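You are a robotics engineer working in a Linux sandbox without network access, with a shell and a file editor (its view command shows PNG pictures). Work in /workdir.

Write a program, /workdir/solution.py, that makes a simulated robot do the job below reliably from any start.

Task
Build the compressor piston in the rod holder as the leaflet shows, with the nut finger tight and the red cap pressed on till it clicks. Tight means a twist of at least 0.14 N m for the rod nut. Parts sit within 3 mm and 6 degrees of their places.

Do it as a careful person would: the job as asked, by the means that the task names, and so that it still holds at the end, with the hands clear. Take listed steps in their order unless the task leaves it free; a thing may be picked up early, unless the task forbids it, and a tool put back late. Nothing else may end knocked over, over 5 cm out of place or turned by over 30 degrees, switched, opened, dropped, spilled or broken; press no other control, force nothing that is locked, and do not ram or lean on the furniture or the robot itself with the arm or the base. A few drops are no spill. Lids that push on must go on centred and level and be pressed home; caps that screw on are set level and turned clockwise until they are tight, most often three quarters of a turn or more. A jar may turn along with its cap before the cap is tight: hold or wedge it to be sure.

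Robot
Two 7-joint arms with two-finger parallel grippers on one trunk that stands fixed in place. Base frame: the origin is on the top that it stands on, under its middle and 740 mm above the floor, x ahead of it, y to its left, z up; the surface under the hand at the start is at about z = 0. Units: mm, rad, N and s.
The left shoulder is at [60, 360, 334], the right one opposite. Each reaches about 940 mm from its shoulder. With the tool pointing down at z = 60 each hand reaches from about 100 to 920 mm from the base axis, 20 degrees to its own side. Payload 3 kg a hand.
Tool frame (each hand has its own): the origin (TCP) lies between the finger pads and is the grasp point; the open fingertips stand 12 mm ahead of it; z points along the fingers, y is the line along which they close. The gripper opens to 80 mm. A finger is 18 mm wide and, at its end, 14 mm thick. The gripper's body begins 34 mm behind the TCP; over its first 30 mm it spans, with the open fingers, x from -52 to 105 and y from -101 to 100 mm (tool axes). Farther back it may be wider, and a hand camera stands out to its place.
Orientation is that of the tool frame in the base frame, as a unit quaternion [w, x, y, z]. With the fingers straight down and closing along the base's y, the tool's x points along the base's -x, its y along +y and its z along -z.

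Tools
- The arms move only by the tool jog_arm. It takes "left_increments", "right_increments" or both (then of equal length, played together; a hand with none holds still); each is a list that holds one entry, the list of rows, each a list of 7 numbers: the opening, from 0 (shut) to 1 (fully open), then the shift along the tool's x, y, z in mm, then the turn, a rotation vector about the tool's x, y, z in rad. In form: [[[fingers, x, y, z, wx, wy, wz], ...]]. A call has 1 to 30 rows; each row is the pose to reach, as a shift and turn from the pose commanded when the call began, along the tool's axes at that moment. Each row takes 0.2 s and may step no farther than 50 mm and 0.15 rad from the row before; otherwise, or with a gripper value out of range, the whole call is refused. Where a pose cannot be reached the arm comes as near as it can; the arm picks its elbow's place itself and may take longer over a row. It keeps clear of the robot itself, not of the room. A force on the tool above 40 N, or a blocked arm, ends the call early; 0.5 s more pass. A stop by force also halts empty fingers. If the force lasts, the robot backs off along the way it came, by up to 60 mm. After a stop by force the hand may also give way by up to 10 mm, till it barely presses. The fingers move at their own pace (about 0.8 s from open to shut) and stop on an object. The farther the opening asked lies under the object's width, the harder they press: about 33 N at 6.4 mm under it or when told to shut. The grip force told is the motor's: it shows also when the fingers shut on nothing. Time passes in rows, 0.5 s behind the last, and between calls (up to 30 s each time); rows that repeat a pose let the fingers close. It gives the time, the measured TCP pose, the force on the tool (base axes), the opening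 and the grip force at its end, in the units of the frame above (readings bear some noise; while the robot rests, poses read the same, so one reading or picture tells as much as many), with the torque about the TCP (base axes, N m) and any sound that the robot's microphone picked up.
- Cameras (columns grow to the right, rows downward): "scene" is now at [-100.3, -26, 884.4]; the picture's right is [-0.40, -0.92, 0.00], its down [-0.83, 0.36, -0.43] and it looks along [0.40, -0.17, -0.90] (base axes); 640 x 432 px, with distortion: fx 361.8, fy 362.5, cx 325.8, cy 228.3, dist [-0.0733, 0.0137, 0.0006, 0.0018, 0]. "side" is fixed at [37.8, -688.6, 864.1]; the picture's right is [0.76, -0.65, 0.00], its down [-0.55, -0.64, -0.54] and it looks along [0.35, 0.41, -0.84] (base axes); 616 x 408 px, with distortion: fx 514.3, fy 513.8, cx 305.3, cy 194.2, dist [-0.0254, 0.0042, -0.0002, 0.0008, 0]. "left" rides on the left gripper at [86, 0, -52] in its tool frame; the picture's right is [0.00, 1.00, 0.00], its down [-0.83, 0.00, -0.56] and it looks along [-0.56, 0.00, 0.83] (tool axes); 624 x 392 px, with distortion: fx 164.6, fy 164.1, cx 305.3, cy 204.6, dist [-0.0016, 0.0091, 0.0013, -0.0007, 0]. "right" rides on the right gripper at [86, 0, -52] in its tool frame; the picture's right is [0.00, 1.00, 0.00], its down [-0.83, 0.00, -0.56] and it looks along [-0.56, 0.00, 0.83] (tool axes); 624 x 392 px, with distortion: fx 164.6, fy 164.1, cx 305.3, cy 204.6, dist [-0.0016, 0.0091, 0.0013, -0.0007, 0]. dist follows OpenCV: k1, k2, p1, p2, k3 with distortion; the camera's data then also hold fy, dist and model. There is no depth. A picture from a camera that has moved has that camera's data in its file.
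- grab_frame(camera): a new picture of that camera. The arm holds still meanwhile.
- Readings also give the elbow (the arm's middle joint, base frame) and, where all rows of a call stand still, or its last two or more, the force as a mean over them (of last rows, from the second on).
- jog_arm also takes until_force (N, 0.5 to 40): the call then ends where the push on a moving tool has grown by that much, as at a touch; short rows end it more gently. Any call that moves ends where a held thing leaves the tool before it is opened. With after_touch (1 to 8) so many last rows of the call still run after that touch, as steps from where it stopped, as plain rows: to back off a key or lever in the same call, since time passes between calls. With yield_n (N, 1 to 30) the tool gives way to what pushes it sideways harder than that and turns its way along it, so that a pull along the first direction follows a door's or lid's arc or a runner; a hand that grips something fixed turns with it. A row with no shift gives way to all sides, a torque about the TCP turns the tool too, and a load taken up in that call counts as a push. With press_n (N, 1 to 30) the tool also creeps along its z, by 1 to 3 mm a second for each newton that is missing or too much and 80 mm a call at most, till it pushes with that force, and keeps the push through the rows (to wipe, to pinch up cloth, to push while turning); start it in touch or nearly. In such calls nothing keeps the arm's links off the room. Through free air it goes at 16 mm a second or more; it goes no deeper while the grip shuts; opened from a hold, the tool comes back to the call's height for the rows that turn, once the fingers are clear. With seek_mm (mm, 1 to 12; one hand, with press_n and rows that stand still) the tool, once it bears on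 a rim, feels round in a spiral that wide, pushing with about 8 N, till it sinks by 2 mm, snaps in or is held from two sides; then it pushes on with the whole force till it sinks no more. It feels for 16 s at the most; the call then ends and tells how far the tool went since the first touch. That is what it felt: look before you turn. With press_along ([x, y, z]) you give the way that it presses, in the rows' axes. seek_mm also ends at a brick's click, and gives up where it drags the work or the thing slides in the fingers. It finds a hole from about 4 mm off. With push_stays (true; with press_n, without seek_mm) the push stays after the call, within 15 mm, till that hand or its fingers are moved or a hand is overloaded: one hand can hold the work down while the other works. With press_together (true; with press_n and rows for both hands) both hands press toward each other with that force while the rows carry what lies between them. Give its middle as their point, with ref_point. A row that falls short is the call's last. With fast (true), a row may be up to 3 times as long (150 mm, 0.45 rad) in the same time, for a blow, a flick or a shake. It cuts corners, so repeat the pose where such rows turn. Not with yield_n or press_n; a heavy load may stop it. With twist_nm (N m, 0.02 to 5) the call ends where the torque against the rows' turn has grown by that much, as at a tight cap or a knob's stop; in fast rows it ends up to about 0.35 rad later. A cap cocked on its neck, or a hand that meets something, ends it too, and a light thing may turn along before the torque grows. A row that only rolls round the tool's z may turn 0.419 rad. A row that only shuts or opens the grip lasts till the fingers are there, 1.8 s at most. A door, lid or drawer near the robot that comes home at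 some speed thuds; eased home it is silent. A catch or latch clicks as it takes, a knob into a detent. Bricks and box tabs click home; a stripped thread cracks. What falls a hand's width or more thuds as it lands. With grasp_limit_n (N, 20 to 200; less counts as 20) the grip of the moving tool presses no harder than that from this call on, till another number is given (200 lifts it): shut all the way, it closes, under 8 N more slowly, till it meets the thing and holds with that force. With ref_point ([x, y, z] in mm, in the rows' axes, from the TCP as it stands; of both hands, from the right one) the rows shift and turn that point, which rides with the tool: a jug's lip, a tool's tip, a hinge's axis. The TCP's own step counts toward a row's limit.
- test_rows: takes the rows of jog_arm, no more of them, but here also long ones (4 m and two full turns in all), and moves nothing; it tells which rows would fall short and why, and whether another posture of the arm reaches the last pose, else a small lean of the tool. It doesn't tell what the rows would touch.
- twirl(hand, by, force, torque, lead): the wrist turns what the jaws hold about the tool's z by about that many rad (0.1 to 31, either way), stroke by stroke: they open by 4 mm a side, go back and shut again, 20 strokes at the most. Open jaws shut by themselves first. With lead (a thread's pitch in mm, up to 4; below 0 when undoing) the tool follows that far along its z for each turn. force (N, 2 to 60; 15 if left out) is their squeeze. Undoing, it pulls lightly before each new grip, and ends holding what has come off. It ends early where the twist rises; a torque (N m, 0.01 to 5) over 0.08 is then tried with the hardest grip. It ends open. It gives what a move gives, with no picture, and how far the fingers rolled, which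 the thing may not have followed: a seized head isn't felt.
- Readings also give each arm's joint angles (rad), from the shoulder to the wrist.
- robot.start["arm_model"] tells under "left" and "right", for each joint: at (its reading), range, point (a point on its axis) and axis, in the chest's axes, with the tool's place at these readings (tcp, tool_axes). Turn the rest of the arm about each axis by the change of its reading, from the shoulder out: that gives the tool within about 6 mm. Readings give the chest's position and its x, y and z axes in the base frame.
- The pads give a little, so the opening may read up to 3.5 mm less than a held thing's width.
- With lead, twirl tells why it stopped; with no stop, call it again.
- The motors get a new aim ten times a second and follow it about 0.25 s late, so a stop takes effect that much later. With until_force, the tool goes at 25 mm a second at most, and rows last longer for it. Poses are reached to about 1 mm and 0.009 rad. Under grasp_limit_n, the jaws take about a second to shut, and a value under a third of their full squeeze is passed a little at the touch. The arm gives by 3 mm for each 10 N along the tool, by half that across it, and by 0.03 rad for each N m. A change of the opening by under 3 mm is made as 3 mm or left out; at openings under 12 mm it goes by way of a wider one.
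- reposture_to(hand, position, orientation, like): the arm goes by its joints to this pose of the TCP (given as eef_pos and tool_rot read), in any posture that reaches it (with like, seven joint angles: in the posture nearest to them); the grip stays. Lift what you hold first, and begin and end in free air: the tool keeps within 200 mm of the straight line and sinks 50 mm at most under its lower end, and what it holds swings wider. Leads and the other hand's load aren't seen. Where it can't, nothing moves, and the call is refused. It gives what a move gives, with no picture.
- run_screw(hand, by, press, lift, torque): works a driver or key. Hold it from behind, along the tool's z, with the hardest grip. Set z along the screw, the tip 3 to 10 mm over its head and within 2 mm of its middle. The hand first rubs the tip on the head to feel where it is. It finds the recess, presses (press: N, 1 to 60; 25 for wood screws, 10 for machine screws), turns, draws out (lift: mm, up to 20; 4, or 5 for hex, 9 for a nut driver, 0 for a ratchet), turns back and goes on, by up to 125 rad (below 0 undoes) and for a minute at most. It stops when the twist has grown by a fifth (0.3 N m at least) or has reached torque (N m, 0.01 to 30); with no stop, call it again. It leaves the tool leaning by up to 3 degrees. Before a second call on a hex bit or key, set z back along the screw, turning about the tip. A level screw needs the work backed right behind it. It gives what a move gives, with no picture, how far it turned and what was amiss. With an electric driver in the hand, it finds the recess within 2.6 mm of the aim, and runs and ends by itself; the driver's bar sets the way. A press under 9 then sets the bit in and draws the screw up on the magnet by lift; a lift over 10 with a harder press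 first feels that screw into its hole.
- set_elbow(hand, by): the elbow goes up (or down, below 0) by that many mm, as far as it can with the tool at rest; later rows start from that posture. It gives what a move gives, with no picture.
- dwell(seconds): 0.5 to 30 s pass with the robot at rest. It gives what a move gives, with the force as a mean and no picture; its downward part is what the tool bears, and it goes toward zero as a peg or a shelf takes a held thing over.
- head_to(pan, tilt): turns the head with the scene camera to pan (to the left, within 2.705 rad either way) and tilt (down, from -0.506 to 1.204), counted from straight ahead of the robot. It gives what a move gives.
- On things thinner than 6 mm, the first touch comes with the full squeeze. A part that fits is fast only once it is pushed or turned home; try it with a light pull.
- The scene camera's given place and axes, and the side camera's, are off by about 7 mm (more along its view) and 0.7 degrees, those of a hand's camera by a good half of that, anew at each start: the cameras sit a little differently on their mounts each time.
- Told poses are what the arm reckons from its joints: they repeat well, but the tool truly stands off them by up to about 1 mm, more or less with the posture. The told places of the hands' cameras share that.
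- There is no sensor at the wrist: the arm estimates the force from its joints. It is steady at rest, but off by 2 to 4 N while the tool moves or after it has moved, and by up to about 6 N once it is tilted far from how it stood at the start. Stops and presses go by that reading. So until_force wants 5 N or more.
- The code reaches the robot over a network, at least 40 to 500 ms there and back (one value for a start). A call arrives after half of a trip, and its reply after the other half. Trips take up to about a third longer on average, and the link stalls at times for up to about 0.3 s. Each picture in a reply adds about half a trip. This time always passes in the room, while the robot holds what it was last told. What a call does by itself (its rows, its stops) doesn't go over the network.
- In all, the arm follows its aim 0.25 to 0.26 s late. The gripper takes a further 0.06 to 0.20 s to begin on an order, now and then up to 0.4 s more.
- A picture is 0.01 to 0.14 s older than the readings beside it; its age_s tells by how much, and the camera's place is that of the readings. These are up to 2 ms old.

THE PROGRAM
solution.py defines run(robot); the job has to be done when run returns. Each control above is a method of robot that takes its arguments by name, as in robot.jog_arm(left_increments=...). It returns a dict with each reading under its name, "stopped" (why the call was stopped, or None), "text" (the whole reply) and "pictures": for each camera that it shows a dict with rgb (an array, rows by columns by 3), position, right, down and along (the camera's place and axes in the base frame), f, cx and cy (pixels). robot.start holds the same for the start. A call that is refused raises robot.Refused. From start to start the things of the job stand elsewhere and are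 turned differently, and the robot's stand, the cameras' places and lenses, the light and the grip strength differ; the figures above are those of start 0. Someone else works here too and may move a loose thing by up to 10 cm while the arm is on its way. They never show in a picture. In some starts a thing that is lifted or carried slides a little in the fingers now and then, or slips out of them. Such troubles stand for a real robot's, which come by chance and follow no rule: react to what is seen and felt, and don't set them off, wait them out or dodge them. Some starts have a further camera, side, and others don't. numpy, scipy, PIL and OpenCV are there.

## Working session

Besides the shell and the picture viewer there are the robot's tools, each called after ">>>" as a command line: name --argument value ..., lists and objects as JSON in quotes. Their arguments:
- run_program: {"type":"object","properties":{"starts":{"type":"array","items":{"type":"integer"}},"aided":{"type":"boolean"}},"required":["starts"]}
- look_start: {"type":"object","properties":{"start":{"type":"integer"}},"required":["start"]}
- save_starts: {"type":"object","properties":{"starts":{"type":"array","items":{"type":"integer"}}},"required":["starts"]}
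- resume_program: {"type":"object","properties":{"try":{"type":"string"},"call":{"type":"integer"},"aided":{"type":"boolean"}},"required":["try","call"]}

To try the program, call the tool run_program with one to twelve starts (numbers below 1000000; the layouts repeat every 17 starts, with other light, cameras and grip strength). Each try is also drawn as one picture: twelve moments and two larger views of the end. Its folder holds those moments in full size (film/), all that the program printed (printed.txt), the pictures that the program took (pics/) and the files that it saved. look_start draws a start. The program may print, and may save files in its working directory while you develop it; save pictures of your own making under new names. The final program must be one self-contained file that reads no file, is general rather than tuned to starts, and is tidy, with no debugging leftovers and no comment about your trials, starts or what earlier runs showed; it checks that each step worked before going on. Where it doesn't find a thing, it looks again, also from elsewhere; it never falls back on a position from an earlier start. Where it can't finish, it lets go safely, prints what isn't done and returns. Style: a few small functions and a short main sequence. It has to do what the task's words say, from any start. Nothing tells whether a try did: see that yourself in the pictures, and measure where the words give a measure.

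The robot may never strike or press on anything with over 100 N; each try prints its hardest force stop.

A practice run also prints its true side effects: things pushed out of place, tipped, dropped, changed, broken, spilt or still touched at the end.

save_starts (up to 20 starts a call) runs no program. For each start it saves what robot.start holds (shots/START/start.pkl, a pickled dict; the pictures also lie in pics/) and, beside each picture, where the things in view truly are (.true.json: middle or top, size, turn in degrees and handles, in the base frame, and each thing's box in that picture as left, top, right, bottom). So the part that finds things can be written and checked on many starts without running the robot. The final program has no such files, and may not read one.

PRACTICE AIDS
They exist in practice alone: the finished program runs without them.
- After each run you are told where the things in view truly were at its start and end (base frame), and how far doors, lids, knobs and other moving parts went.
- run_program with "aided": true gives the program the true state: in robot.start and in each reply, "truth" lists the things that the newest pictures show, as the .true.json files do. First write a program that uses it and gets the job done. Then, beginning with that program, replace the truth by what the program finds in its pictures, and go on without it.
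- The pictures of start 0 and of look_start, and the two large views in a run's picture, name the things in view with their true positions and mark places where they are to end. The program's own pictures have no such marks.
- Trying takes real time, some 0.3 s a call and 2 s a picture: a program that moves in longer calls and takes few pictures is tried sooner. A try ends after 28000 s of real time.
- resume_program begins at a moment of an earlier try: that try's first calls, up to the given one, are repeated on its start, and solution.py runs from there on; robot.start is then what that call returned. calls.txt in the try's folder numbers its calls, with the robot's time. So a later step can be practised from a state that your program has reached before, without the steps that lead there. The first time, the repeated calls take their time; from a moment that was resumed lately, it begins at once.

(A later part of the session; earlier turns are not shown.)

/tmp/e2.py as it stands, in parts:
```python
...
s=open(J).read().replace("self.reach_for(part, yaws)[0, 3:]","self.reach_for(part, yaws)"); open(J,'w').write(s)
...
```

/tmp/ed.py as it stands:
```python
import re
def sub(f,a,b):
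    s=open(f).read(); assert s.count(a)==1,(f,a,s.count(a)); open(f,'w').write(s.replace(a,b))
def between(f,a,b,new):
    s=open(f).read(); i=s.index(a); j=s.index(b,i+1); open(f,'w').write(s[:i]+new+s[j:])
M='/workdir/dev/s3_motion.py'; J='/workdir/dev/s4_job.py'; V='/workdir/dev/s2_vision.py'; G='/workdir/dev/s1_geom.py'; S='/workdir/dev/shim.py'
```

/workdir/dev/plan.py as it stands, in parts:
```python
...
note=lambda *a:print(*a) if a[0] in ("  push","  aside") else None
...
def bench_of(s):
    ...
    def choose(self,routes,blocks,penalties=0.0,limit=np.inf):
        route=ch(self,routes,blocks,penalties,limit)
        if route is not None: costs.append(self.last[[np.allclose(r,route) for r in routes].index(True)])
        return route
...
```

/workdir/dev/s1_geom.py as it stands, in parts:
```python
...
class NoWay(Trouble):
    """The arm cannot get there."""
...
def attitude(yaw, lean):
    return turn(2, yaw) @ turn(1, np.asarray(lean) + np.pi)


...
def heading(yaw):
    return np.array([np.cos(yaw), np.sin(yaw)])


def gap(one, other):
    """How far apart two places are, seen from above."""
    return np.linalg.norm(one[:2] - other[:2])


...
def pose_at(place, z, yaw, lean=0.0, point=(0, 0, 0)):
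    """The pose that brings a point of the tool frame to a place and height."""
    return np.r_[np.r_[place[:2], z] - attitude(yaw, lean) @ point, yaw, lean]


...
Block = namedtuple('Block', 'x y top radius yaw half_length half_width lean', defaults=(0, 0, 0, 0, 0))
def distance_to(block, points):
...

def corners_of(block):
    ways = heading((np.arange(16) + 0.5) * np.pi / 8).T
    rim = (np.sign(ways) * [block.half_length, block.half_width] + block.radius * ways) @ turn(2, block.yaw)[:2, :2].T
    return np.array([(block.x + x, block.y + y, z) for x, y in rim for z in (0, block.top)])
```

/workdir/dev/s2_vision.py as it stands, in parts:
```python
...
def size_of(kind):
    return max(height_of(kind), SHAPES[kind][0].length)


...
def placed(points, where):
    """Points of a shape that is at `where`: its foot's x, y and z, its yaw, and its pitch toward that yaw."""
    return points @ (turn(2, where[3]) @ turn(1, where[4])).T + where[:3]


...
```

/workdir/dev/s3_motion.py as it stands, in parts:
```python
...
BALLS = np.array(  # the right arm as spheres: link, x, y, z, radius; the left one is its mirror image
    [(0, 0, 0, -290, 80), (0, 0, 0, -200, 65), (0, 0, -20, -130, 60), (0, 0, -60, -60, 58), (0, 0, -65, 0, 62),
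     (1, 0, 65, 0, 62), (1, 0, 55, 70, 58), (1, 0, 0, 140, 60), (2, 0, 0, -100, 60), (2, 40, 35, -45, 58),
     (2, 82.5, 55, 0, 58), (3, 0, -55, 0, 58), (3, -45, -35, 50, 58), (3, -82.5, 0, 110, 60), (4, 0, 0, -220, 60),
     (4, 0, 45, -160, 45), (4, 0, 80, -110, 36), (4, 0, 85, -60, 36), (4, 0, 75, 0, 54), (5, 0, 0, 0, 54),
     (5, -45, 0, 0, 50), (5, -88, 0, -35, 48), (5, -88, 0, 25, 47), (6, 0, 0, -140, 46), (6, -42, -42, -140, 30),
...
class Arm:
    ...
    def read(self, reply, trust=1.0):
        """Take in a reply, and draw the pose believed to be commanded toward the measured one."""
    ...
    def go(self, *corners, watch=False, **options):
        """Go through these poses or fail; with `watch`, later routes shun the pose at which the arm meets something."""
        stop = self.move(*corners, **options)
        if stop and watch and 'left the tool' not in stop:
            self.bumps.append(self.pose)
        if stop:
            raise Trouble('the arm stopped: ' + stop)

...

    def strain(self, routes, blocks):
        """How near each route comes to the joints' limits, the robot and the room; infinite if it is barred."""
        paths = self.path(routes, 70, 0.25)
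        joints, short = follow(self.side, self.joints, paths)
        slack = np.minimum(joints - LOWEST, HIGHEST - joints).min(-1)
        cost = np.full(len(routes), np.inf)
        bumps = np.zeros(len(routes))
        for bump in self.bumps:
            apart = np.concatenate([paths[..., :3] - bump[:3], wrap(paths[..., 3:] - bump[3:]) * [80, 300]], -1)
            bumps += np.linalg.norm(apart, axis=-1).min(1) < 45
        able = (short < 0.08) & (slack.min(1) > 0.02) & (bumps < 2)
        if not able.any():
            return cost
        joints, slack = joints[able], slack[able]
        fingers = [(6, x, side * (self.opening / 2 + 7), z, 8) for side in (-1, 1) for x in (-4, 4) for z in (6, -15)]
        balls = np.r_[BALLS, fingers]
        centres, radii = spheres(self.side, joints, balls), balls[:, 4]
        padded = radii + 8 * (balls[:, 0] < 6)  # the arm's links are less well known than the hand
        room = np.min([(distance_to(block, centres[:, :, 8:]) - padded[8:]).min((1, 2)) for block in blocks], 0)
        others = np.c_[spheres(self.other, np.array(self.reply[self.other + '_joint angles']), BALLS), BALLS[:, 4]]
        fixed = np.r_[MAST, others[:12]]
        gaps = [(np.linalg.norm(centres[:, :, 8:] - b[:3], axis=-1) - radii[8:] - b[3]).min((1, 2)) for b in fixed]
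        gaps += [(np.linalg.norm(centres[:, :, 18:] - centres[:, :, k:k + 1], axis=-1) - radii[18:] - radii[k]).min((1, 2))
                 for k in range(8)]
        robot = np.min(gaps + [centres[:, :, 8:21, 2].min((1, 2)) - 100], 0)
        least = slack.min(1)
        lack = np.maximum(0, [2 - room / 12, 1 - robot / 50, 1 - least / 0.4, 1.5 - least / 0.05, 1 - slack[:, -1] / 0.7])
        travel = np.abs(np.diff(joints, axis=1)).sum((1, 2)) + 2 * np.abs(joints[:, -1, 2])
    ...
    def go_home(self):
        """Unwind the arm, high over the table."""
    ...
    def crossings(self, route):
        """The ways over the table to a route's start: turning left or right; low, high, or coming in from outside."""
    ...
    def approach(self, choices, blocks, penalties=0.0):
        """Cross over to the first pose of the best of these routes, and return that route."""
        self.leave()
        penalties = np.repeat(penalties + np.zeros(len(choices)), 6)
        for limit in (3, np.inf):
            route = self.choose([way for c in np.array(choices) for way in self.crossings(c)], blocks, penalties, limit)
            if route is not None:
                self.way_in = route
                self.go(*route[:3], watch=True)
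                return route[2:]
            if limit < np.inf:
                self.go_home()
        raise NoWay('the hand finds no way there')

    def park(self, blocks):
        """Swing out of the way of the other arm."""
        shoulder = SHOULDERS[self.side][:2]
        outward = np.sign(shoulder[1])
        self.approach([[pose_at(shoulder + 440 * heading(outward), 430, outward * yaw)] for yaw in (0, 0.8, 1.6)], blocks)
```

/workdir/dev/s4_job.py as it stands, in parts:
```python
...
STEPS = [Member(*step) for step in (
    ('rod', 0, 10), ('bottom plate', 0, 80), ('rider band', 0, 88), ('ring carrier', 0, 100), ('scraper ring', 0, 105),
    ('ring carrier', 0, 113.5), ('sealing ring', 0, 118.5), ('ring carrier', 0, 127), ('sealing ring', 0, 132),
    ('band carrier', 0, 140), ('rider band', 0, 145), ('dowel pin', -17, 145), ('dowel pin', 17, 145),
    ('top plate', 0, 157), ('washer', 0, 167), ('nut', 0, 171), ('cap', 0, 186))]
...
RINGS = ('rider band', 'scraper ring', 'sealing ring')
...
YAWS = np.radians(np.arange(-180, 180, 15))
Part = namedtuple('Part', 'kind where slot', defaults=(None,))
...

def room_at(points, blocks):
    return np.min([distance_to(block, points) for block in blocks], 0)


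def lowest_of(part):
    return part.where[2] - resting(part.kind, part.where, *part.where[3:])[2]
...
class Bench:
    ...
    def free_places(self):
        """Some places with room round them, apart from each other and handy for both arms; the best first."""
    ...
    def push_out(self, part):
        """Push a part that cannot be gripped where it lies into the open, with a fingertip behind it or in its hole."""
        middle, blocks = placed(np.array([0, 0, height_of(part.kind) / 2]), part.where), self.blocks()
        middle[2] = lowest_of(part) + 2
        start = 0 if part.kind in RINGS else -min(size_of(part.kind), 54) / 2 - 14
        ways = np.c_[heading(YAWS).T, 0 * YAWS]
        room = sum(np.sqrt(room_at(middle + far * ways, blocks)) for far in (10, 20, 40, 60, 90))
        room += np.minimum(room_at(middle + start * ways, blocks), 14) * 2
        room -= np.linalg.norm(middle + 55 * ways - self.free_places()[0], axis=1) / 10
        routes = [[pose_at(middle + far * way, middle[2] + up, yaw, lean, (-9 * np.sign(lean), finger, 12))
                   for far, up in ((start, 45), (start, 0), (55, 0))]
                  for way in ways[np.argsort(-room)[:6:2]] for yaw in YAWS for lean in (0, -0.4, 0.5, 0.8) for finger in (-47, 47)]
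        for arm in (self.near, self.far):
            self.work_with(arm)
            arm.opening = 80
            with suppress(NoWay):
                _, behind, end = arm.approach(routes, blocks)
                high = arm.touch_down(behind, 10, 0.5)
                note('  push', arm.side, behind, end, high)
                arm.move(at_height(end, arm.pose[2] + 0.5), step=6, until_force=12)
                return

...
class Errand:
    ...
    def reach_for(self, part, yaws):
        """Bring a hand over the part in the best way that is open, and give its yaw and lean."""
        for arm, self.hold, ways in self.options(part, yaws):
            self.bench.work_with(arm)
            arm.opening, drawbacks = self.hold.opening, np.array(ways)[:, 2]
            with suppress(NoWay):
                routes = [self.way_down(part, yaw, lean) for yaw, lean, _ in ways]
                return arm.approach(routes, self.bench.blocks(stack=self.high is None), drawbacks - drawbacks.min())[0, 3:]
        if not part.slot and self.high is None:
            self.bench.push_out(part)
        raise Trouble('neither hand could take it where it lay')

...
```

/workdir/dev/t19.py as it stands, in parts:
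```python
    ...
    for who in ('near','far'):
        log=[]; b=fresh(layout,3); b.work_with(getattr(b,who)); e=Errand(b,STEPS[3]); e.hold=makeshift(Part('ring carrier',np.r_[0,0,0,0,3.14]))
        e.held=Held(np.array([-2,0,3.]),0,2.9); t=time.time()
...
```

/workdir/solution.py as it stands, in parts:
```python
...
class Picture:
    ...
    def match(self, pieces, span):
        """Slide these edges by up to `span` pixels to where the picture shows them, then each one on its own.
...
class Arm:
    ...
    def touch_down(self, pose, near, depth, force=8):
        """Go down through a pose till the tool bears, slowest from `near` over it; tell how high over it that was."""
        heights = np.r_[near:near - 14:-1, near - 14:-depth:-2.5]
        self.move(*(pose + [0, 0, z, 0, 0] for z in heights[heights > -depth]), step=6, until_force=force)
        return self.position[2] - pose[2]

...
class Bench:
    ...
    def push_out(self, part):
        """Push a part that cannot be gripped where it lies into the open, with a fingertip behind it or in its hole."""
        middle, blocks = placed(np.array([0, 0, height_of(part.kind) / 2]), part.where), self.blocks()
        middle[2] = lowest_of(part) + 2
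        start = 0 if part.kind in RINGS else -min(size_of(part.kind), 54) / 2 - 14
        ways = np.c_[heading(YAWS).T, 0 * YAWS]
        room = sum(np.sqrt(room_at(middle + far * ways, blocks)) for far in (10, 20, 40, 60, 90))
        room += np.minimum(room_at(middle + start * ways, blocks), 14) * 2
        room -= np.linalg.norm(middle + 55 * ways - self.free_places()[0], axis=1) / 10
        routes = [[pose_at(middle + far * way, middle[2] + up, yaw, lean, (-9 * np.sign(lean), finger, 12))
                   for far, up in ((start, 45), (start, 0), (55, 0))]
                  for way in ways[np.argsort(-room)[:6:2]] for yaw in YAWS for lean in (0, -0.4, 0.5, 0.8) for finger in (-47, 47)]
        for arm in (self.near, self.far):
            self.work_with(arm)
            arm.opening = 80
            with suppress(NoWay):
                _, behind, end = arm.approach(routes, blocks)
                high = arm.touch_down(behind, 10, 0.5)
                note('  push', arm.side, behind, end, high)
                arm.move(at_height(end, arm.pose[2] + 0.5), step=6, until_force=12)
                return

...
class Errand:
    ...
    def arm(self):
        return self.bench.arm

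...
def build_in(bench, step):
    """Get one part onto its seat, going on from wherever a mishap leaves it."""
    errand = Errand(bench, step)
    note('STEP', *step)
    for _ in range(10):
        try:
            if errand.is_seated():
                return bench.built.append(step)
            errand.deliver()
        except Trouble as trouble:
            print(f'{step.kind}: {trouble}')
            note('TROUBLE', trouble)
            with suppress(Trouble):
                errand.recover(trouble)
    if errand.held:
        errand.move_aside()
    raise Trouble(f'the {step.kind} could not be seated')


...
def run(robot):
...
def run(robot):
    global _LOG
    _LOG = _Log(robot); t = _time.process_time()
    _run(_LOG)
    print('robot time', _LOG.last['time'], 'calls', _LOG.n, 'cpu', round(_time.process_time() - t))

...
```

```bash
cd /workdir; cat > dev/t20.py <<'EOF'
from why import *
import re
b=bench_of(141%17); Arm.look=lambda self:None
leaflet=np.array([496.0, -374.0, 0.0, -1.65, 0.0])
b.fixed[3]=Block(*placed(np.array([0, 85, 270]), leaflet), 0, leaflet[3], 215, 105, 0.46)
b.far.park(b.blocks()); b.built=STEPS[:8]
b.loose=[p for p in b.loose if p.kind not in ('rod','bottom plate','ring carrier','scraper ring','sealing ring')]+[Part('cap',np.r_[347,-278,0,0,0.])]
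blocks=b.blocks(); middle=np.r_[452,-219,2.]
fingers = [(6, x, side * 47, z, 8) for side in (-1, 1) for x in (-4, 4) for z in (6, -15)]
hand=np.r_[BALLS[BALLS[:,0]==6],fingers]
def room(P):
    c=P[...,None,:3]+np.swapaxes(attitude(P[...,3],P[...,4])@hand[:,1:4].T,-1,-2)
    return np.min([distance_to(k,c)-hand[:,4] for k in blocks],0).min(-1)
for start in (0,10):
  for wy in YAWS[::2]:
    way=np.r_[heading(wy),0]
    C=[(yaw,lean,f) for yaw in YAWS for lean in (0,-0.2,-0.4,0.25,0.5,0.8) for f in (-47,47)]
    P=np.array([[pose_at(middle+far*way,2+up,y,l,(-9*np.sign(l),f,12)) for far,up in ((start,45),(start,0),(35,0),(55,0))] for y,l,f in C])
    r=room(P); k=r.min(1).argmax(); print(start,round(np.degrees(wy)),np.round(C[k],2),r[k].round(),(r.min(1)>3).sum())
EOF
dev/py dev/t20.py
```

```text
0 -180 [  2.09  -0.4  -47.  ] [19.  2.  1. -3.] 0
0 -150 [-0.26  0.25 47.  ] [18.  5. 13.  2.] 0
0 -120 [-0.26  0.   47.  ] [12. 12. 25. 16.] 5
0 -90 [-0.26  0.   47.  ] [12. 12. 17. 15.] 4
0 -60 [-0.26 -0.4  47.  ] [ 5.  2.  4. -6.] 0
0 -30 [-0.26 -0.4  47.  ] [ 5.  2. -7. -8.] 0
0 0 [-0.26 -0.4  47.  ] [ 5.  2. -8. -8.] 0
0 30 [ 0.  -0.4 47. ] [-2. -5. -8. -8.] 0
0 60 [-2.62 -0.2  47.  ] [-5. -6.  3. -4.] 0
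0 90 [-2.62 -0.4  47.  ] [ 9. -0. -1. -1.] 0
0 120 [ 0.  0. 47.] [28.  8.  9. -2.] 0
0 150 [-0.26  0.25 47.  ] [18.  5. -0. -4.] 0
10 -180 [  2.09  -0.4  -47.  ] [13.  1.  1. -3.] 0
10 -150 [ 0.    0.25 47.  ] [22.  2. 13.  5.] 0
10 -120 [-0.26  0.   47.  ] [22. 22. 25. 16.] 7
10 -90 [-0.26  0.   47.  ] [22. 19. 17. 15.] 6
10 -60 [-0.52  0.   47.  ] [-6. -6.  7. -4.] 0
10 -30 [-0.26 -0.4  47.  ] [14. 11. -7. -8.] 0
10 0 [-0.26 -0.4  47.  ] [ 9.  6. -8. -8.] 0
10 30 [ 0.  -0.4 47. ] [ 6.  4. -8. -8.] 0
10 60 [-2.88 -0.2  47.  ] [1. 1. 9. 1.] 0
10 90 [-2.88 -0.4  47.  ] [5. 3. 5. 7.] 1
10 120 [-2.88 -0.4  47.  ] [ 3.  3.  9. -0.] 0
10 150 [-0.26  0.25 47.  ] [14. 10. -0. -4.] 0
```

```bash
cd /workdir; cat > /tmp/e1.py <<'EOF'
exec(open('/tmp/ed.py').read())
sub(J,'''def room_at(points, blocks):
    return np.min([distance_to(block, points) for block in blocks], 0)


''','')
sub(G,'''def corners_of(block):''','''def room_at(points, blocks):
    return np.min([distance_to(block, points) for block in blocks], 0)


def corners_of(block):''')
sub(M,'''    def strain(self, routes, blocks):''','''    def balls(self):
        fingers = [(6, x, side * (self.opening / 2 + 7), z, 8) for side in (-1, 1) for x in (-4, 4) for z in (6, -15)]
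        return np.r_[BALLS, fingers]

    def hand_fits(self, routes, blocks):
        """For each route, whether the hand has room at all its corners."""
        hand = self.balls()[self.balls()[:, 0] == 6]
        centres = routes[..., None, :3] + hand[:, 1:4] @ attitude(routes[..., 3], routes[..., 4]).swapaxes(-1, -2)
        return (room_at(centres, blocks) - hand[:, 4]).min((1, 2)) > 3

    def strain(self, routes, blocks):''')
sub(M,'''        joints, slack = joints[able], slack[able]
        fingers = [(6, x, side * (self.opening / 2 + 7), z, 8) for side in (-1, 1) for x in (-4, 4) for z in (6, -15)]
        balls = np.r_[BALLS, fingers]
''','''        joints, slack, balls = joints[able], slack[able], self.balls()
''')
sub(M,'''        room = np.min([(distance_to(block, centres[:, :, 8:]) - padded[8:]).min((1, 2)) for block in blocks], 0)
''','''        room = (room_at(centres[:, :, 8:], blocks) - padded[8:]).min((1, 2))
''')
between(M,"        penalties = np.repeat(penalties","    def park(",'''        choices, penalties = np.array(choices), penalties + np.zeros(len(choices))
        best = sorted(np.flatnonzero(self.hand_fits(choices, blocks)), key=lambda k: penalties[k])[:240]
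        for limit in (3, np.inf) if best else ():
            ways = [way for choice in choices[best] for way in self.crossings(choice)]
            route = self.choose(ways, blocks, np.repeat(penalties[best] - penalties[best[0]], 6), limit)
            if route is not None:
                self.way_in = route
                self.go(*route[:3], watch=True)
                return route[2:]
            if limit < np.inf:
                self.go_home()
        raise NoWay('the hand finds no way there')

''')
between(J,"        start = 0 if part.kind in RINGS","        for arm in (self.near, self.far):",'''        start = 8 if part.kind in RINGS else -min(size_of(part.kind), 54) / 2 - 14
        goal, routes, drawbacks = self.free_places()[0], [], []
        for way in np.c_[heading(YAWS[::2]).T, 0 * YAWS[::2]]:
            room = np.sqrt(room_at(middle + np.outer((10, 20, 40, 60, 90), way), blocks)).sum()
            for yaw, lean, finger in product(YAWS, (0, -0.4, 0.25, 0.5, 0.8), (-47, 47)):
                tip = (-9 * np.sign(lean), finger, 12)
                routes.append([pose_at(middle + far * way, middle[2] + up, yaw, lean, tip)
                               for far, up in ((start, 45), (start, 0), (start + 70, 0))])
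                drawbacks.append(gap(middle + 55 * way, goal) / 50 - room / 5)
''')
sub(J,"arm.approach(routes, blocks)\n                high","arm.approach(routes, blocks, drawbacks)\n                high")
sub(J,"drawbacks - drawbacks.min())[0, 3:]","drawbacks)[0, 3:]")
EOF
python /tmp/e1.py; cat >> dev/t20.py <<'EOF'
import time; t=time.time(); b.push_out(Part('sealing ring',np.r_[452,-219,0,0,0.])); print(time.time()-t)
EOF
dev/py dev/t20.py | tail -3; grep -n "approach(" dev/s4_job.py
```

```text
  0.00000000e+00] [ 4.39835505e+02 -3.42398514e+02  1.40000000e+01 -2.61799388e-01
  0.00000000e+00] -1.3291636946632934e-07
1.0774223804473877
60:        self.arm.approach(poses, self.blocks(), 2 * wrap(YAWS - yaw) ** 2)
148:                _, behind, end = arm.approach(routes, blocks, drawbacks)
330:                return arm.approach(routes, self.bench.blocks(stack=self.high is None), drawbacks)[0, 3:]
383:        _, down = arm.approach(routes, bench.blocks(), drawbacks)
399:        _, over, inside = self.arm.approach(routes, self.bench.blocks())
482:        yaw = arm.approach(routes, bench.blocks(stack=False))[0, 3]
508:        arm.go(arm.approach(routes, self.bench.blocks(stack=False))[-1], step=6, until_force=10)
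548:        touch = arm.approach([[at_height(t, CARRY), t] for t in touches], self.bench.blocks(stack=False))[-1]
```

```bash
cd /workdir; tail -8 dev/plan.py; dev/mkres 041_start141 462 1
```

```text
            if st.kind=='nut': r.twirl=lambda **k:r.reply(); e.tighten()
            e.is_seated(); out.append(('F' if arm is b.far else '')+'%.1f'%max(costs))
        except Trouble as t: out.append('X:'+'/'.join(f.name for f in __import__('traceback').extract_tb(t.__traceback__)[1:]))
        b.built.append(st)
    Arm.choose=ch; Arm.strain=stn
    print(s,' '.join(out),'homes',r.homes,flush=True)
if __name__=='__main__':
  for s in map(int,sys.argv[1:]): try_layout(s)
1359 solution.py
```

>>> resume_program --try "041_start141" --call 462 --aided true

```text
start 141: the program ran to its end; ended at 1086 s after 90 calls; force stops 0; side effects: none; picture: runs/045_start141/film.png
truly, at the start (base frame, mm): piston rod middle [518.0, 31.0, 103.0], turned -98.0 degrees; bottom plate middle [218.0, -186.0, 10.0], turned -116.0 degrees; rider band middle [234.0, -510.0, 6.0], turned -72.0 degrees; ring carrier middle [186.0, -47.0, 7.0], turned -87.0 degrees; scraper ring middle [335.0, -392.0, 4.0], turned -62.0 degrees; ring carrier middle [248.0, 27.0, 7.0], turned -96.0 degrees; sealing ring middle [215.0, -302.0, 4.0], turned -79.0 degrees; ring carrier middle [213.0, 122.0, 7.0], turned -97.0 degrees; sealing ring middle [213.0, -426.0, 4.0], turned -96.0 degrees; band carrier middle [324.0, 33.0, 9.0], turned -100.0 degrees; rider band middle [414.0, -497.0, 6.0], turned -123.0 degrees; dowel pin middle [512.0, -19.0, 21.0], turned -98.0 degrees; dowel pin middle [508.0, -48.0, 21.0], turned -98.0 degrees; top plate middle [407.0, 136.0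, 5.0], turned -114.0 degrees; rod washer middle [504.0, -80.0, 20.0], turned -98.0 degrees; rod nut middle [388.0, -272.0, 6.0], turned -89.0 degrees
truly, at the end (base frame, mm): piston rod middle [360.0, -180.0, 103.0], turned -90.0 degrees; bottom plate middle [360.0, -180.0, 90.0], turned -146.0 degrees; rider band middle [234.0, -510.0, 6.0], turned -72.0 degrees; scraper ring middle [360.0, -179.0, 109.0], turned -75.0 degrees; sealing ring middle [361.0, -180.0, 123.0], turned -65.0 degrees; ring carrier middle [360.0, -180.0, 134.0], turned -97.0 degrees; sealing ring middle [361.0, -180.0, 136.0], turned 117.0 degrees; band carrier middle [324.0, 33.0, 9.0], turned -100.0 degrees; rider band middle [361.0, -180.0, 94.0], turned 42.0 degrees; dowel pin middle [512.0, -19.0, 21.0], turned -97.0 degrees; dowel pin middle [508.0, -48.0, 21.0], turned -97.0 degrees; top plate middle [407.0, 136.0, 5.0], turned -114.0 degrees; rod washer middle [504.0, -80.0, 20.0], turned -97.0 degrees; rod nut middle [378.0, -281.0, 6.0], turned -111.0 degrees; thread cap middle [347.0, -278.0, 7.0], turned -126.0 degrees; setting block middle [511.0, -21.0, 18.0], turned -97.0 degrees
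sealing ring: neither hand could take it where it lay
done
robot time 1086.3 calls 90 cpu 19
```

```bash
cd /workdir; dev/lg 045_start141; grep -n "push_out" runs/045_start141/log.txt | cut -c1-220 | head -8
```

```text
fixtures [0.84, 0.75, 0.58] [360.0, -180.0, 0.0, -1.54, 0.0] [512.0, -20.0, 0.0, -1.7, 0.0] [496.0, -374.0, 0.0, -1.65, 0.0]
rack [518.94, 31.1, 0.0, -1.71, 0.0] 0.49 297.06 [505.09, -71.96, 0.0, 1.44, 0.0] 0.27 -49.27
STEP sealing ring 0 132
  search sealing ring [[458, -220], [452, -218]] 1
  inspect sealing ring [458, -220] [451.86, -218.89, 0.0, 0.93, 0.0] 0.5 73.61
  push right [435.69, -271.22, 14.0, -0.26, 0.0] [400.69, -331.84, 14.0, -0.26, 0.0] 0.3
TROUBLE neither hand could take it where it lay
  search sealing ring [[424, -278], [416, -280]] 1
  inspect sealing ring [424, -278] [417.22, -280.74, 0.0, 0.89, 0.0] 0.56 96.17
  spot sealing ring [417.32, -280.06, 0.0, 0.89, 0.0] 0.61 0.69
  grasp right Hold(leans=(0.72, 0.82), point=(-8, 0, 11), height=3, opening=72, width=55) [-2.09, 0.72, 0.72]
  spot sealing ring [416.94, -279.99, 0.0, 0.89, 0.0] 0.6 0.39
  width 55.3
  held [-0.96, 0.12, -1.02, 0.0, 0.0] 0.6
  lower [0.0, 0.0, 0.0, 0.0, 0.0] [1.26, -0.14, 0.26] F
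  pat 0.14 F
54:31 jog_arm r build_in/deliver/pick/reach_for/push_out/approach/go_home t 969.2 p [498.2, -271.2, 424.7] w 79.8 F [1.8, -0.5, 0.1] q [0.19, -0.35, 0.0, 2.2, 0.0, 1.3, -0.2]   
55:32 reposture_to r build_in/deliver/pick/reach_for/push_out/approach/go_home t 970.1 p [498.2, -271.2, 424.7] w 79.8 F [1.9, -0.6, 0.2] q [0.19, -0.35, 0.0, 2.2, 0.0, 1.3, -0.2] {'like': [0.2, -0.35, 0.0, 2.2, 0.0, 1.3
56:34 jog_arm r build_in/deliver/pick/reach_for/push_out/approach/go t 974.5 p [435.6, -272.0, 58.8] w 79.8 F [-0.6, -0.1, -1.7] q [0.09, 0.2, 0.12, 2.74, -0.13, 0.2, 0.59]   
57:35 jog_arm r build_in/deliver/pick/reach_for/push_out/touch_down t 978.8 p [436.2, -271.6, 14.3] w 79.8 F [-0.2, -1.4, -0.8] q [0.16, 0.37, 0.03, 2.7, -0.18, 0.08, 0.63] {'until_force': 8}  
59:36 jog_arm r build_in/deliver/pick/reach_for/push_out t 982.6 p [400.4, -331.9, 14.4] w 79.8 F [1.8, -1.7, 0.2] q [0.04, 0.33, -0.01, 2.83, -0.23, -0.03, 0.52] {'until_force': 12}  
```

```bash
cd /workdir; python - <<'EOF'
exec(open('/tmp/ed.py').read())
sub(J,'''                high = arm.touch_down(behind, 10, 0.5)
                note('  push', arm.side, behind, end, high)
''','''                arm.touch_down(behind, 10, 0.5)
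                note('  push', arm.side, behind, end, arm.pose)
''')
sub(J,"for _ in range(10):","for _ in range(15):")
EOF
cat > dev/final <<'EOF'
#!/usr/bin/env python
"""solution.py without notes and shim"""
import re, ast, subprocess
src = ''.join(open('/workdir/dev/%s.py' % n).read() for n in ('s1_geom', 's2_vision', 's3_motion', 's4_job'))
src = ''.join(l for l in src.splitlines(True) if not re.match(r'\s*(for p in self.loose: )?note\(', l))
assert 'note(' not in src
ast.parse(src); open('/workdir/solution.py', 'w').write(src.rstrip() + '\n')
print(len(src.splitlines()), 'lines; longest', max(map(len, src.splitlines())))
subprocess.run('python -m pyflakes /workdir/solution.py', shell=True)
EOF
chmod +x dev/final; dev/final; (dev/py dev/plan.py 0 2 4 6 8 10 12 14 16 > /tmp/a0 2>&1 & dev/py dev/plan.py 1 3 5 7 9 11 13 15 > /tmp/a1 2>&1; wait); cat /tmp/a0 /tmp/a1 | grep -v aside
```

```text
1267 lines; longest 130
0 cal 0.8 1.1 0.7 0.4 0.2 1.3 0.2 1.4 0.2 1.1 0.4 1.3 2.3 2.0 1.4 2.2 F1.7 2.8 homes 4
2 cal 1.2 1.3 0.4 0.2 1.3 0.2 0.5 0.3 1.4 0.3 0.4 0.4 1.9 2.0 0.2 1.7 1.1 ? homes 1
4 cal 1.2 1.3 0.5 0.2 1.7 0.2 0.6 0.8 0.9 0.1 0.2 0.2 2.0 2.1 0.4 1.7 1.1 ? homes 1
6 cal 1.2 1.3 0.8 0.1 1.1 0.2 0.3 0.2 1.4 0.1 0.3 0.1 2.5 2.3 0.3 1.8 1.5 ? homes 0
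8 cal 1.2 1.3 2.4 0.2 1.0 0.2 1.5 0.4 1.4 0.2 0.4 0.2 2.2 2.2 0.3 1.7 1.2 ? homes 1
10 cal 1.2 1.4 0.6 0.1 0.7 0.1 1.1 1.3 0.7 0.1 0.5 0.2 2.1 2.1 0.6 1.8 0.9 ? homes 1
12 cal 1.2 1.3 F3.5 0.2 0.5 0.2 1.4 0.2 1.3 0.1 0.5 0.2 2.3 2.4 0.4 1.7 1.0 3.0 homes 4
14 cal 0.8 1.1 0.7 0.5 0.2 1.0 0.4 0.4 1.5 1.6 0.3 0.8 1.9 2.0 0.3 1.7 F1.5 ? homes 8
16 cal 1.2 1.3 0.4 0.1 1.8 0.2 0.6 0.2 ? 0.2 0.3 0.2 2.0 2.1 0.3 1.7 1.3 0.2 homes 2
1 cal 1.2 1.3 3.2 0.1 0.6 0.2 0.5 0.3 0.7 0.1 0.3 0.2 1.9 2.1 0.4 1.7 1.2 ? homes 2
3 cal 1.2 1.4 0.4 0.2 1.7 0.2 1.7 0.7 0.5 0.7 0.5 2.1 2.0 2.1 0.7 1.8 1.3 ? homes 2
5 cal 0.8 1.1 0.9 0.6 0.3 0.3 0.5 1.7 1.0 1.5 0.9 0.6 1.9 2.0 0.3 1.7 2.9 2.4 homes 4
7 cal 1.2 1.3 0.6 0.1 2.9 0.2 1.3 0.5 1.3 0.1 0.2 0.1 2.1 2.5 0.3 1.8 1.1 2.7 homes 2
9 cal 1.2 1.4 (F0.00 1.5) 1.7 0.1 1.3 0.2 1.7 0.9 1.3 0.2 0.3 0.2 2.0 2.1 0.5 1.7 2.5 1.1 homes 3
11 cal 1.2 1.3 1.6 0.2 0.2 0.2 0.7 0.4 1.1 0.2 0.3 0.3 2.0 2.1 0.5 1.7 1.2 0.2 homes 2
13 cal 1.2 1.3 0.5 0.2 1.0 0.2 1.6 0.2 1.2 0.9 0.8 0.2 2.2 2.3 0.6 1.7 1.1 ? homes 1
15 cal 1.2 1.3 1.2 0.1 0.4 0.2 2.5 0.4 1.0 0.2 0.8 0.3 2.1 2.1 0.5 1.8 0.9 ? homes 1
python3.13: No module named pyflakes
```

```bash
cd /workdir; mkdir -p dev/old/v41; cp dev/s[1-4]_*.py dev/old/v41/; dev/mk inject
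```

```text
1353 solution.py
```

>>> run_program --starts '[200,201,202,203,204,205]' --aided true

```text
start 200: the program ran to its end; ended at 2527 s after 1579 calls; force stops 0; side effects: none; picture: runs/046_start200/film.png
truly, at the start (base frame, mm): piston rod middle [453.0, 444.0, 103.0], turned -86.0 degrees; bottom plate middle [313.0, 344.0, 10.0], turned -90.0 degrees; rider band middle [148.0, -66.0, 6.0], turned -52.0 degrees; ring carrier middle [265.0, 200.0, 7.0], turned -119.0 degrees; scraper ring middle [359.0, -6.0, 4.0], turned -86.0 degrees; ring carrier middle [204.0, 337.0, 7.0], turned -72.0 degrees; sealing ring middle [165.0, 234.0, 4.0], turned -92.0 degrees; ring carrier middle [208.0, 452.0, 7.0], turned -74.0 degrees; sealing ring middle [198.0, 109.0, 4.0], turned -75.0 degrees; band carrier middle [351.0, 429.0, 9.0], turned -96.0 degrees; rider band middle [274.0, -114.0, 6.0], turned -104.0 degrees; dowel pin middle [456.0, 394.0, 21.0], turned -86.0 degrees; dowel pin middle [458.0, 364.0, 21.0], turned -86.0 degrees; top plate middle [231.0, 538.0, 5.0], turned -123.0 degrees; rod washer middle [460.0, 332.0, 20.0], turned -86.0 degrees; rod nut middle [336.0, 85.0, 6.0], turned -53.0 degrees
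truly, at the end (base frame, mm): piston rod middle [360.0, 220.0, 103.0], turned -90.0 degrees; bottom plate middle [360.0, 220.0, 90.0], turned -121.0 degrees; rider band middle [360.0, 220.0, 151.0], turned -23.0 degrees; ring carrier middle [360.0, 220.0, 107.0], turned -44.0 degrees; scraper ring middle [361.0, 220.0, 109.0], turned -68.0 degrees; ring carrier middle [360.0, 220.0, 120.0], turned -72.0 degrees; sealing ring middle [361.0, 220.0, 136.0], turned 16.0 degrees; ring carrier middle [360.0, 220.0, 134.0], turned -118.0 degrees; sealing ring middle [361.0, 220.0, 123.0], turned -30.0 degrees; band carrier middle [360.0, 220.0, 149.0], turned -90.0 degrees; rider band middle [361.0, 220.0, 94.0], turned -104.0 degrees; dowel pin middle [398.0, 250.0, 3.0], turned -144.0 degrees; top plate middle [231.0, 538.0, 5.0], turned -123.0 degrees; rod washer middle [461.0, 332.0, 20.0], turned -86.0 degrees; rod nut middle [336.0, 85.0, 6.0], turned -53.0 degrees; thread cap middle [299.0, 130.0, 7.0], turned -55.0 degrees
scraper ring: TEST DROP at [367.  87. 254.]
ring carrier: TEST DROP at [208. 454. 216.]
sealing ring: TEST DROP at [285. 227. 255.]
band carrier: TEST DROP at [357. 296. 255.]
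dowel pin: TEST DROP at [403. 282. 255.]
dowel pin: it is not between the fingers
dowel pin: it is not between the fingers
dowel pin: it is not between the fingers
dowel pin: it is not between the fingers
dowel pin: it is not between the fingers
dowel pin: it is not between the fingers
dowel pin: it is not between the fingers
dowel pin: it is not between the fingers
dowel pin: it is not between the fingers
dowel pin: it is not between the fingers
dowel pin: it is not between the fingers
dowel pin: it is not between the fingers
dowel pin: it is not between the fingers
dowel pin: it is not between the fingers
dowel pin: it is not between the fingers
Stopped: the dowel pin could not be seated. Not built in: dowel pin, top plate, washer, nut, cap.
robot time 2526.6 calls 1579 cpu 219

start 201: the program ran to its end; ended at 2171 s after 1222 calls; force stops 0; side effects: cp top was dropped, not set down; cp carrier0 was dropped, not set down; cp upper was dropped, not set down; cp bottom was dropped, not set down; picture: runs/046_start201/film.png
truly, at the start (base frame, mm): piston rod middle [488.0, 76.0, 103.0], turned -94.0 degrees; bottom plate middle [231.0, -169.0, 10.0], turned -68.0 degrees; rider band middle [222.0, -479.0, 6.0], turned -120.0 degrees; ring carrier middle [243.0, -68.0, 7.0], turned -101.0 degrees; scraper ring middle [397.0, -393.0, 4.0], turned -106.0 degrees; ring carrier middle [136.0, -66.0, 7.0], turned -80.0 degrees; sealing ring middle [192.0, -260.0, 4.0], turned -71.0 degrees; ring carrier middle [212.0, 50.0, 7.0], turned -59.0 degrees; sealing ring middle [300.0, -370.0, 4.0], turned -69.0 degrees; band carrier middle [338.0, 9.0, 9.0], turned -60.0 degrees; rider band middle [396.0, -490.0, 6.0], turned -99.0 degrees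; dowel pin middle [485.0, 26.0, 21.0], turned -94.0 degrees; dowel pin middle [483.0, -4.0, 21.0], turned -94.0 degrees; top plate middle [306.0, 146.0, 5.0], turned -109.0 degrees; rod washer middle [481.0, -36.0, 20.0], turned -94.0 degrees; rod nut middle [294.0, -225.0, 6.0], turned -84.0 degrees
truly, at the end (base frame, mm): piston rod middle [360.0, -180.0, 103.0], turned 90.0 degrees; bottom plate middle [360.0, -180.0, 90.0], turned -111.0 degrees; rider band middle [359.0, -180.0, 151.0], turned -46.0 degrees; ring carrier middle [360.0, -180.0, 107.0], turned -91.0 degrees; scraper ring middle [359.0, -180.0, 109.0], turned -2.0 degrees; ring carrier middle [360.0, -180.0, 120.0], turned -81.0 degrees; sealing ring middle [360.0, -180.0, 136.0], turned -86.0 degrees; ring carrier middle [360.0, -180.0, 133.0], turned -75.0 degrees; sealing ring middle [360.0, -180.0, 122.0], turned -25.0 degrees; band carrier middle [360.0, -180.0, 149.0], turned -90.0 degrees; rider band middle [360.0, -180.0, 94.0], turned 6.0 degrees; dowel pin middle [359.0, -197.0, 155.0], turned 35.0 degrees; dowel pin middle [360.0, -164.0, 155.0], turned 116.0 degrees; top plate middle [360.0, -180.0, 162.0], turned 90.0 degrees; rod washer middle [359.0, -180.0, 169.0], turned -118.0 degrees; rod nut middle [360.0, -180.0, 177.0], turned -115.0 degrees
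rod: TEST DROP at [ 393. -112.  255.]
rod: neither hand could take it where it lay
bottom plate: TEST DROP at [ 221. -166.  255.]
ring carrier: TEST DROP at [200. -66. 255.]
band carrier: TEST DROP at [ 352. -105.  255.]
dowel pin: TEST DROP at [482.  24. 255.]
dowel pin: it is not between the fingers
dowel pin: it is not between the fingers
dowel pin: it is not between the fingers
dowel pin: it is not between the fingers
dowel pin: it is not between the fingers
top plate: TEST DROP at [ 347. -106.  255.]
washer: TEST DROP at [479. -37. 219.]
nut: TEST DROP at [ 298. -225.  256.]
The piston is built.
robot time 2170.6 calls 1222 cpu 140

start 202: the program ran to its end; ended at 2020 s after 1040 calls; force stops 0; side effects: cp upper was dropped, not set down; cp carrier2 was dropped, not set down; cp carrier0 was dropped, not set down; cp bottom was dropped, not set down; picture: runs/046_start202/film.png
truly, at the start (base frame, mm): piston rod middle [494.0, 346.0, 103.0], turned -85.0 degrees; bottom plate middle [401.0, 328.0, 10.0], turned -80.0 degrees; rider band middle [164.0, -68.0, 6.0], turned -117.0 degrees; ring carrier middle [212.0, 251.0, 7.0], turned -61.0 degrees; scraper ring middle [430.0, -3.0, 4.0], turned -65.0 degrees; ring carrier middle [238.0, 412.0, 7.0], turned -54.0 degrees; sealing ring middle [205.0, 160.0, 4.0], turned -75.0 degrees; ring carrier middle [222.0, 556.0, 7.0], turned -85.0 degrees; sealing ring middle [176.0, 36.0, 4.0], turned -107.0 degrees; band carrier middle [431.0, 452.0, 9.0], turned -122.0 degrees; rider band middle [274.0, -97.0, 6.0], turned -98.0 degrees; dowel pin middle [499.0, 296.0, 21.0], turned -85.0 degrees; dowel pin middle [502.0, 266.0, 21.0], turned -85.0 degrees; top plate middle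 [338.0, 511.0, 5.0], turned -118.0 degrees; rod washer middle [505.0, 234.0, 20.0], turned -85.0 degrees; rod nut middle [363.0, 75.0, 6.0], turned -99.0 degrees
truly, at the end (base frame, mm): piston rod middle [360.0, 220.0, 103.0], turned -90.0 degrees; bottom plate middle [360.0, 220.0, 90.0], turned -91.0 degrees; rider band middle [360.0, 220.0, 151.0], turned -118.0 degrees; ring carrier middle [360.0, 220.0, 120.0], turned 14.0 degrees; scraper ring middle [360.0, 220.0, 109.0], turned 40.0 degrees; ring carrier middle [360.0, 220.0, 133.0], turned -85.0 degrees; sealing ring middle [360.0, 220.0, 122.0], turned -45.0 degrees; ring carrier middle [360.0, 220.0, 107.0], turned -146.0 degrees; sealing ring middle [360.0, 220.0, 136.0], turned -62.0 degrees; band carrier middle [360.0, 220.0, 149.0], turned -91.0 degrees; rider band middle [360.0, 220.0, 94.0], turned 4.0 degrees; dowel pin middle [360.0, 204.0, 156.0], turned -38.0 degrees; dowel pin middle [360.0, 237.0, 156.0], turned -85.0 degrees; top plate middle [360.0, 220.0, 162.0], turned -90.0 degrees; rod washer middle [360.0, 220.0, 169.0], turned -104.0 degrees; rod nut middle [360.0, 220.0, 177.0], turned -125.0 degrees
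rod: TEST DROP at [414. 272. 256.]
rod: neither hand could take it where it lay
rod: it is not between the fingers
bottom plate: TEST DROP at [387. 356. 255.]
rider band: TEST DROP at [341. 148. 255.]
ring carrier: TEST DROP at [380. 499. 255.]
ring carrier: TEST DROP at [286. 236. 256.]
sealing ring: TEST DROP at [206. 159. 176.]
band carrier: TEST DROP at [432. 453. 255.]
rider band: TEST DROP at [300.  98. 255.]
washer: TEST DROP at [502. 236. 255.]
cap: TEST DROP at [411. 166. 255.]
The piston is built.
robot time 2020.3 calls 1040 cpu 174

start 203: the program ran to its end; ended at 1515 s after 954 calls; force stops 0; side effects: none; picture: runs/046_start203/film.png
truly, at the start (base frame, mm): piston rod middle [513.0, 340.0, 103.0], turned -99.0 degrees; bottom plate middle [368.0, 343.0, 10.0], turned -70.0 degrees; rider band middle [145.0, -30.0, 6.0], turned -65.0 degrees; ring carrier middle [226.0, 244.0, 7.0], turned -105.0 degrees; scraper ring middle [389.0, 12.0, 4.0], turned -97.0 degrees; ring carrier middle [276.0, 393.0, 7.0], turned -121.0 degrees; sealing ring middle [263.0, 97.0, 4.0], turned -61.0 degrees; sealing ring middle [176.0, 92.0, 4.0], turned -85.0 degrees; band carrier middle [405.0, 427.0, 9.0], turned -97.0 degrees; rider band middle [337.0, -96.0, 6.0], turned -107.0 degrees; dowel pin middle [505.0, 290.0, 21.0], turned -99.0 degrees; dowel pin middle [501.0, 261.0, 21.0], turned -99.0 degrees; top plate middle [330.0, 538.0, 5.0], turned -80.0 degrees; rod washer middle [495.0, 229.0, 20.0], turned -99.0 degrees; rod nut middle [305.0, 167.0, 6.0], turned -79.0 degrees; thread cap middle [363.0, 97.0, 7.0], turned -82.0 degrees
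truly, at the end (base frame, mm): piston rod middle [360.0, 220.0, 103.0], turned -90.0 degrees; bottom plate middle [360.0, 220.0, 90.0], turned -99.0 degrees; rider band middle [360.0, 220.0, 151.0], turned -35.0 degrees; ring carrier middle [360.0, 220.0, 107.0], turned -5.0 degrees; scraper ring middle [360.0, 220.0, 109.0], turned -6.0 degrees; ring carrier middle [360.0, 220.0, 120.0], turned -152.0 degrees; sealing ring middle [360.0, 220.0, 123.0], turned -32.0 degrees; sealing ring middle [360.0, 219.0, 136.0], turned -40.0 degrees; band carrier middle [360.0, 220.0, 149.0], turned -89.0 degrees; rider band middle [361.0, 220.0, 94.0], turned -47.0 degrees; top plate middle [360.0, 220.0, 162.0], turned -90.0 degrees; rod washer middle [361.0, 220.0, 169.0], turned -86.0 degrees; rod nut middle [308.0, 167.0, 6.0], turned -73.0 degrees; thread cap middle [376.0, 76.0, 7.0], turned -76.0 degrees; setting block middle [504.0, 289.0, 18.0], turned -99.0 degrees; leaflet middle [557.0, -70.0, 133.0], turned -95.0 degrees
ring carrier: TEST DROP at [286. 231. 255.]
dowel pin: TEST DROP at [504. 264. 254.]
dowel pin: it is not where it was
top plate: TEST DROP at [331. 539. 256.]
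top plate: the arm stopped: stopped in row 6 (left hand): the held thing left the tool; the commanded pose is now the measured one
top plate: it is not between the fingers
washer: TEST DROP at [435. 224. 255.]
nut: TEST DROP at [300. 163. 161.]
nut: the arm stopped: it fell short
nut: the arm stopped: it fell short
nut: the arm stopped: it fell short
nut: the arm stopped: it fell short
nut: the arm stopped: it fell short
nut: the arm stopped: it fell short
nut: the arm stopped: it fell short
nut: the arm stopped: it fell short
nut: the arm stopped: it fell short
nut: the arm stopped: it fell short
nut: the arm stopped: it fell short
nut: the arm stopped: it fell short
nut: the arm stopped: it fell short
nut: the arm stopped: it fell short
Stopped: the nut could not be seated. Not built in: nut, cap.
robot time 1515.3 calls 954 cpu 115

start 204: the program ran to its end; ended at 2516 s after 1433 calls; force stops 0; side effects: none; picture: runs/046_start204/film.png
truly, at the start (base frame, mm): piston rod middle [528.0, 51.0, 103.0], turned -88.0 degrees; bottom plate middle [250.0, -138.0, 10.0], turned -68.0 degrees; rider band middle [255.0, -507.0, 6.0], turned -111.0 degrees; ring carrier middle [222.0, -47.0, 7.0], turned -96.0 degrees; scraper ring middle [389.0, -435.0, 4.0], turned -71.0 degrees; ring carrier middle [178.0, 35.0, 7.0], turned -78.0 degrees; sealing ring middle [179.0, -260.0, 4.0], turned -81.0 degrees; ring carrier middle [282.0, 39.0, 7.0], turned -114.0 degrees; sealing ring middle [213.0, -360.0, 4.0], turned -95.0 degrees; band carrier middle [369.0, 21.0, 9.0], turned -79.0 degrees; rider band middle [390.0, -526.0, 6.0], turned -98.0 degrees; top plate middle [336.0, 162.0, 5.0], turned -111.0 degrees; rod washer middle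 [532.0, -61.0, 20.0], turned -88.0 degrees; rod nut middle [269.0, -215.0, 6.0], turned -104.0 degrees; thread cap middle [411.0, -281.0, 7.0], turned -85.0 degrees; leaflet middle [577.0, -375.0, 133.0], turned -97.0 degrees
truly, at the end (base frame, mm): piston rod middle [360.0, -180.0, 103.0], turned -90.0 degrees; bottom plate middle [360.0, -180.0, 90.0], turned -113.0 degrees; rider band middle [360.0, -180.0, 94.0], turned -81.0 degrees; ring carrier middle [360.0, -180.0, 107.0], turned -111.0 degrees; scraper ring middle [361.0, -180.0, 109.0], turned -131.0 degrees; ring carrier middle [360.0, -180.0, 134.0], turned -109.0 degrees; sealing ring middle [360.0, -180.0, 123.0], turned -96.0 degrees; ring carrier middle [360.0, -180.0, 120.0], turned -174.0 degrees; sealing ring middle [360.0, -180.0, 136.0], turned -79.0 degrees; band carrier middle [360.0, -180.0, 149.0], turned -89.0 degrees; rider band middle [361.0, -180.0, 151.0], turned 66.0 degrees; dowel pin middle [514.0, -15.0, 21.0], turned -88.0 degrees; dowel pin middle [360.0, -164.0, 156.0], turned 107.0 degrees; top plate middle [270.0, 198.0, 5.0], turned -105.0 degrees; rod washer middle [532.0, -61.0, 20.0], turned -88.0 degrees; rod nut middle [269.0, -215.0, 6.0], turned -104.0 degrees
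bottom plate: TEST DROP at [ 250. -137.  255.]
scraper ring: TEST DROP at [ 388. -434.  177.]
ring carrier: TEST DROP at [ 312. -123.  255.]
band carrier: TEST DROP at [370.  20. 256.]
rider band: TEST DROP at [ 396. -325.  255.]
dowel pin: TEST DROP at [459. -79. 295.]
dowel pin: the hand met something on its way down
dowel pin: it is not between the fingers
dowel pin: it is not between the fingers
dowel pin: it is not between the fingers
dowel pin: it is not between the fingers
dowel pin: neither hand could take it where it lay
dowel pin: it is not between the fingers
dowel pin: it is not between the fingers
dowel pin: neither hand could take it where it lay
dowel pin: it is not between the fingers
dowel pin: it is not between the fingers
dowel pin: neither hand could take it where it lay
dowel pin: neither hand could take it where it lay
dowel pin: it is not between the fingers
Stopped: the dowel pin could not be seated. Not built in: dowel pin, top plate, washer, nut, cap.
robot time 2515.4 calls 1433 cpu 161

start 205: the program ran to its end; ended at 1540 s after 754 calls; force stops 0; side effects: cp cap on the floor; picture: runs/046_start205/film.png
truly, at the start (base frame, mm): piston rod middle [481.0, 404.0, 103.0], turned -61.0 degrees; bottom plate middle [251.0, 248.0, 10.0], turned -88.0 degrees; rider band middle [142.0, -72.0, 6.0], turned -95.0 degrees; ring carrier middle [291.0, 350.0, 7.0], turned -61.0 degrees; scraper ring middle [406.0, 19.0, 4.0], turned -87.0 degrees; ring carrier middle [303.0, 433.0, 7.0], turned -93.0 degrees; sealing ring middle [203.0, 141.0, 4.0], turned -66.0 degrees; ring carrier middle [212.0, 501.0, 7.0], turned -78.0 degrees; sealing ring middle [231.0, 21.0, 4.0], turned -83.0 degrees; band carrier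 middle [384.0, 335.0, 9.0], turned -99.0 degrees; rider band middle [350.0, -76.0, 6.0], turned -99.0 degrees; dowel pin middle [505.0, 360.0, 21.0], turned -61.0 degrees; dowel pin middle [519.0, 334.0, 21.0], turned -61.0 degrees; top plate middle [306.0, 511.0, 5.0], turned -95.0 degrees; rod washer middle [534.0, 306.0, 20.0], turned -61.0 degrees; rod nut middle [357.0, 138.0, 6.0], turned -88.0 degrees
truly, at the end (base frame, mm): piston rod middle [360.0, 220.0, 103.0], turned -90.0 degrees; bottom plate middle [360.0, 220.0, 90.0], turned 1.0 degrees; rider band middle [360.0, 220.0, 151.0], turned -82.0 degrees; ring carrier middle [360.0, 220.0, 107.0], turned -77.0 degrees; scraper ring middle [360.0, 220.0, 109.0], turned -12.0 degrees; ring carrier middle [360.0, 220.0, 120.0], turned -140.0 degrees; sealing ring middle [360.0, 220.0, 122.0], turned -35.0 degrees; ring carrier middle [360.0, 220.0, 133.0], turned -33.0 degrees; sealing ring middle [360.0, 220.0, 136.0], turned -55.0 degrees; band carrier middle [360.0, 220.0, 149.0], turned -89.0 degrees; rider band middle [360.0, 220.0, 94.0], turned -69.0 degrees; top plate middle [360.0, 220.0, 162.0], turned -89.0 degrees; rod washer middle [360.0, 220.0, 169.0], turned -153.0 degrees; rod nut middle [360.0, 220.0, 177.0], turned -86.0 degrees; thread cap middle [-402.0, 801.0, -733.0], turned 38.0 degrees; leaflet middle [599.0, -11.0, 133.0], turned -97.0 degrees
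ring carrier: TEST DROP at [328. 285. 255.]
ring carrier: TEST DROP at [340. 312. 254.]
top plate: TEST DROP at [353. 331. 256.]
cap: TEST DROP at [391. 150. 255.]
cap: it is nowhere to be seen
cap: it is nowhere to be seen
cap: it is nowhere to be seen
cap: it is nowhere to be seen
cap: it is nowhere to be seen
cap: it is nowhere to be seen
cap: it is nowhere to be seen
cap: it is nowhere to be seen
cap: it is nowhere to be seen
cap: it is nowhere to be seen
cap: it is nowhere to be seen
cap: it is nowhere to be seen
cap: it is nowhere to be seen
cap: it is nowhere to be seen
Stopped: the cap could not be seated. Not built in: cap.
robot time 1539.6 calls 754 cpu 94
```

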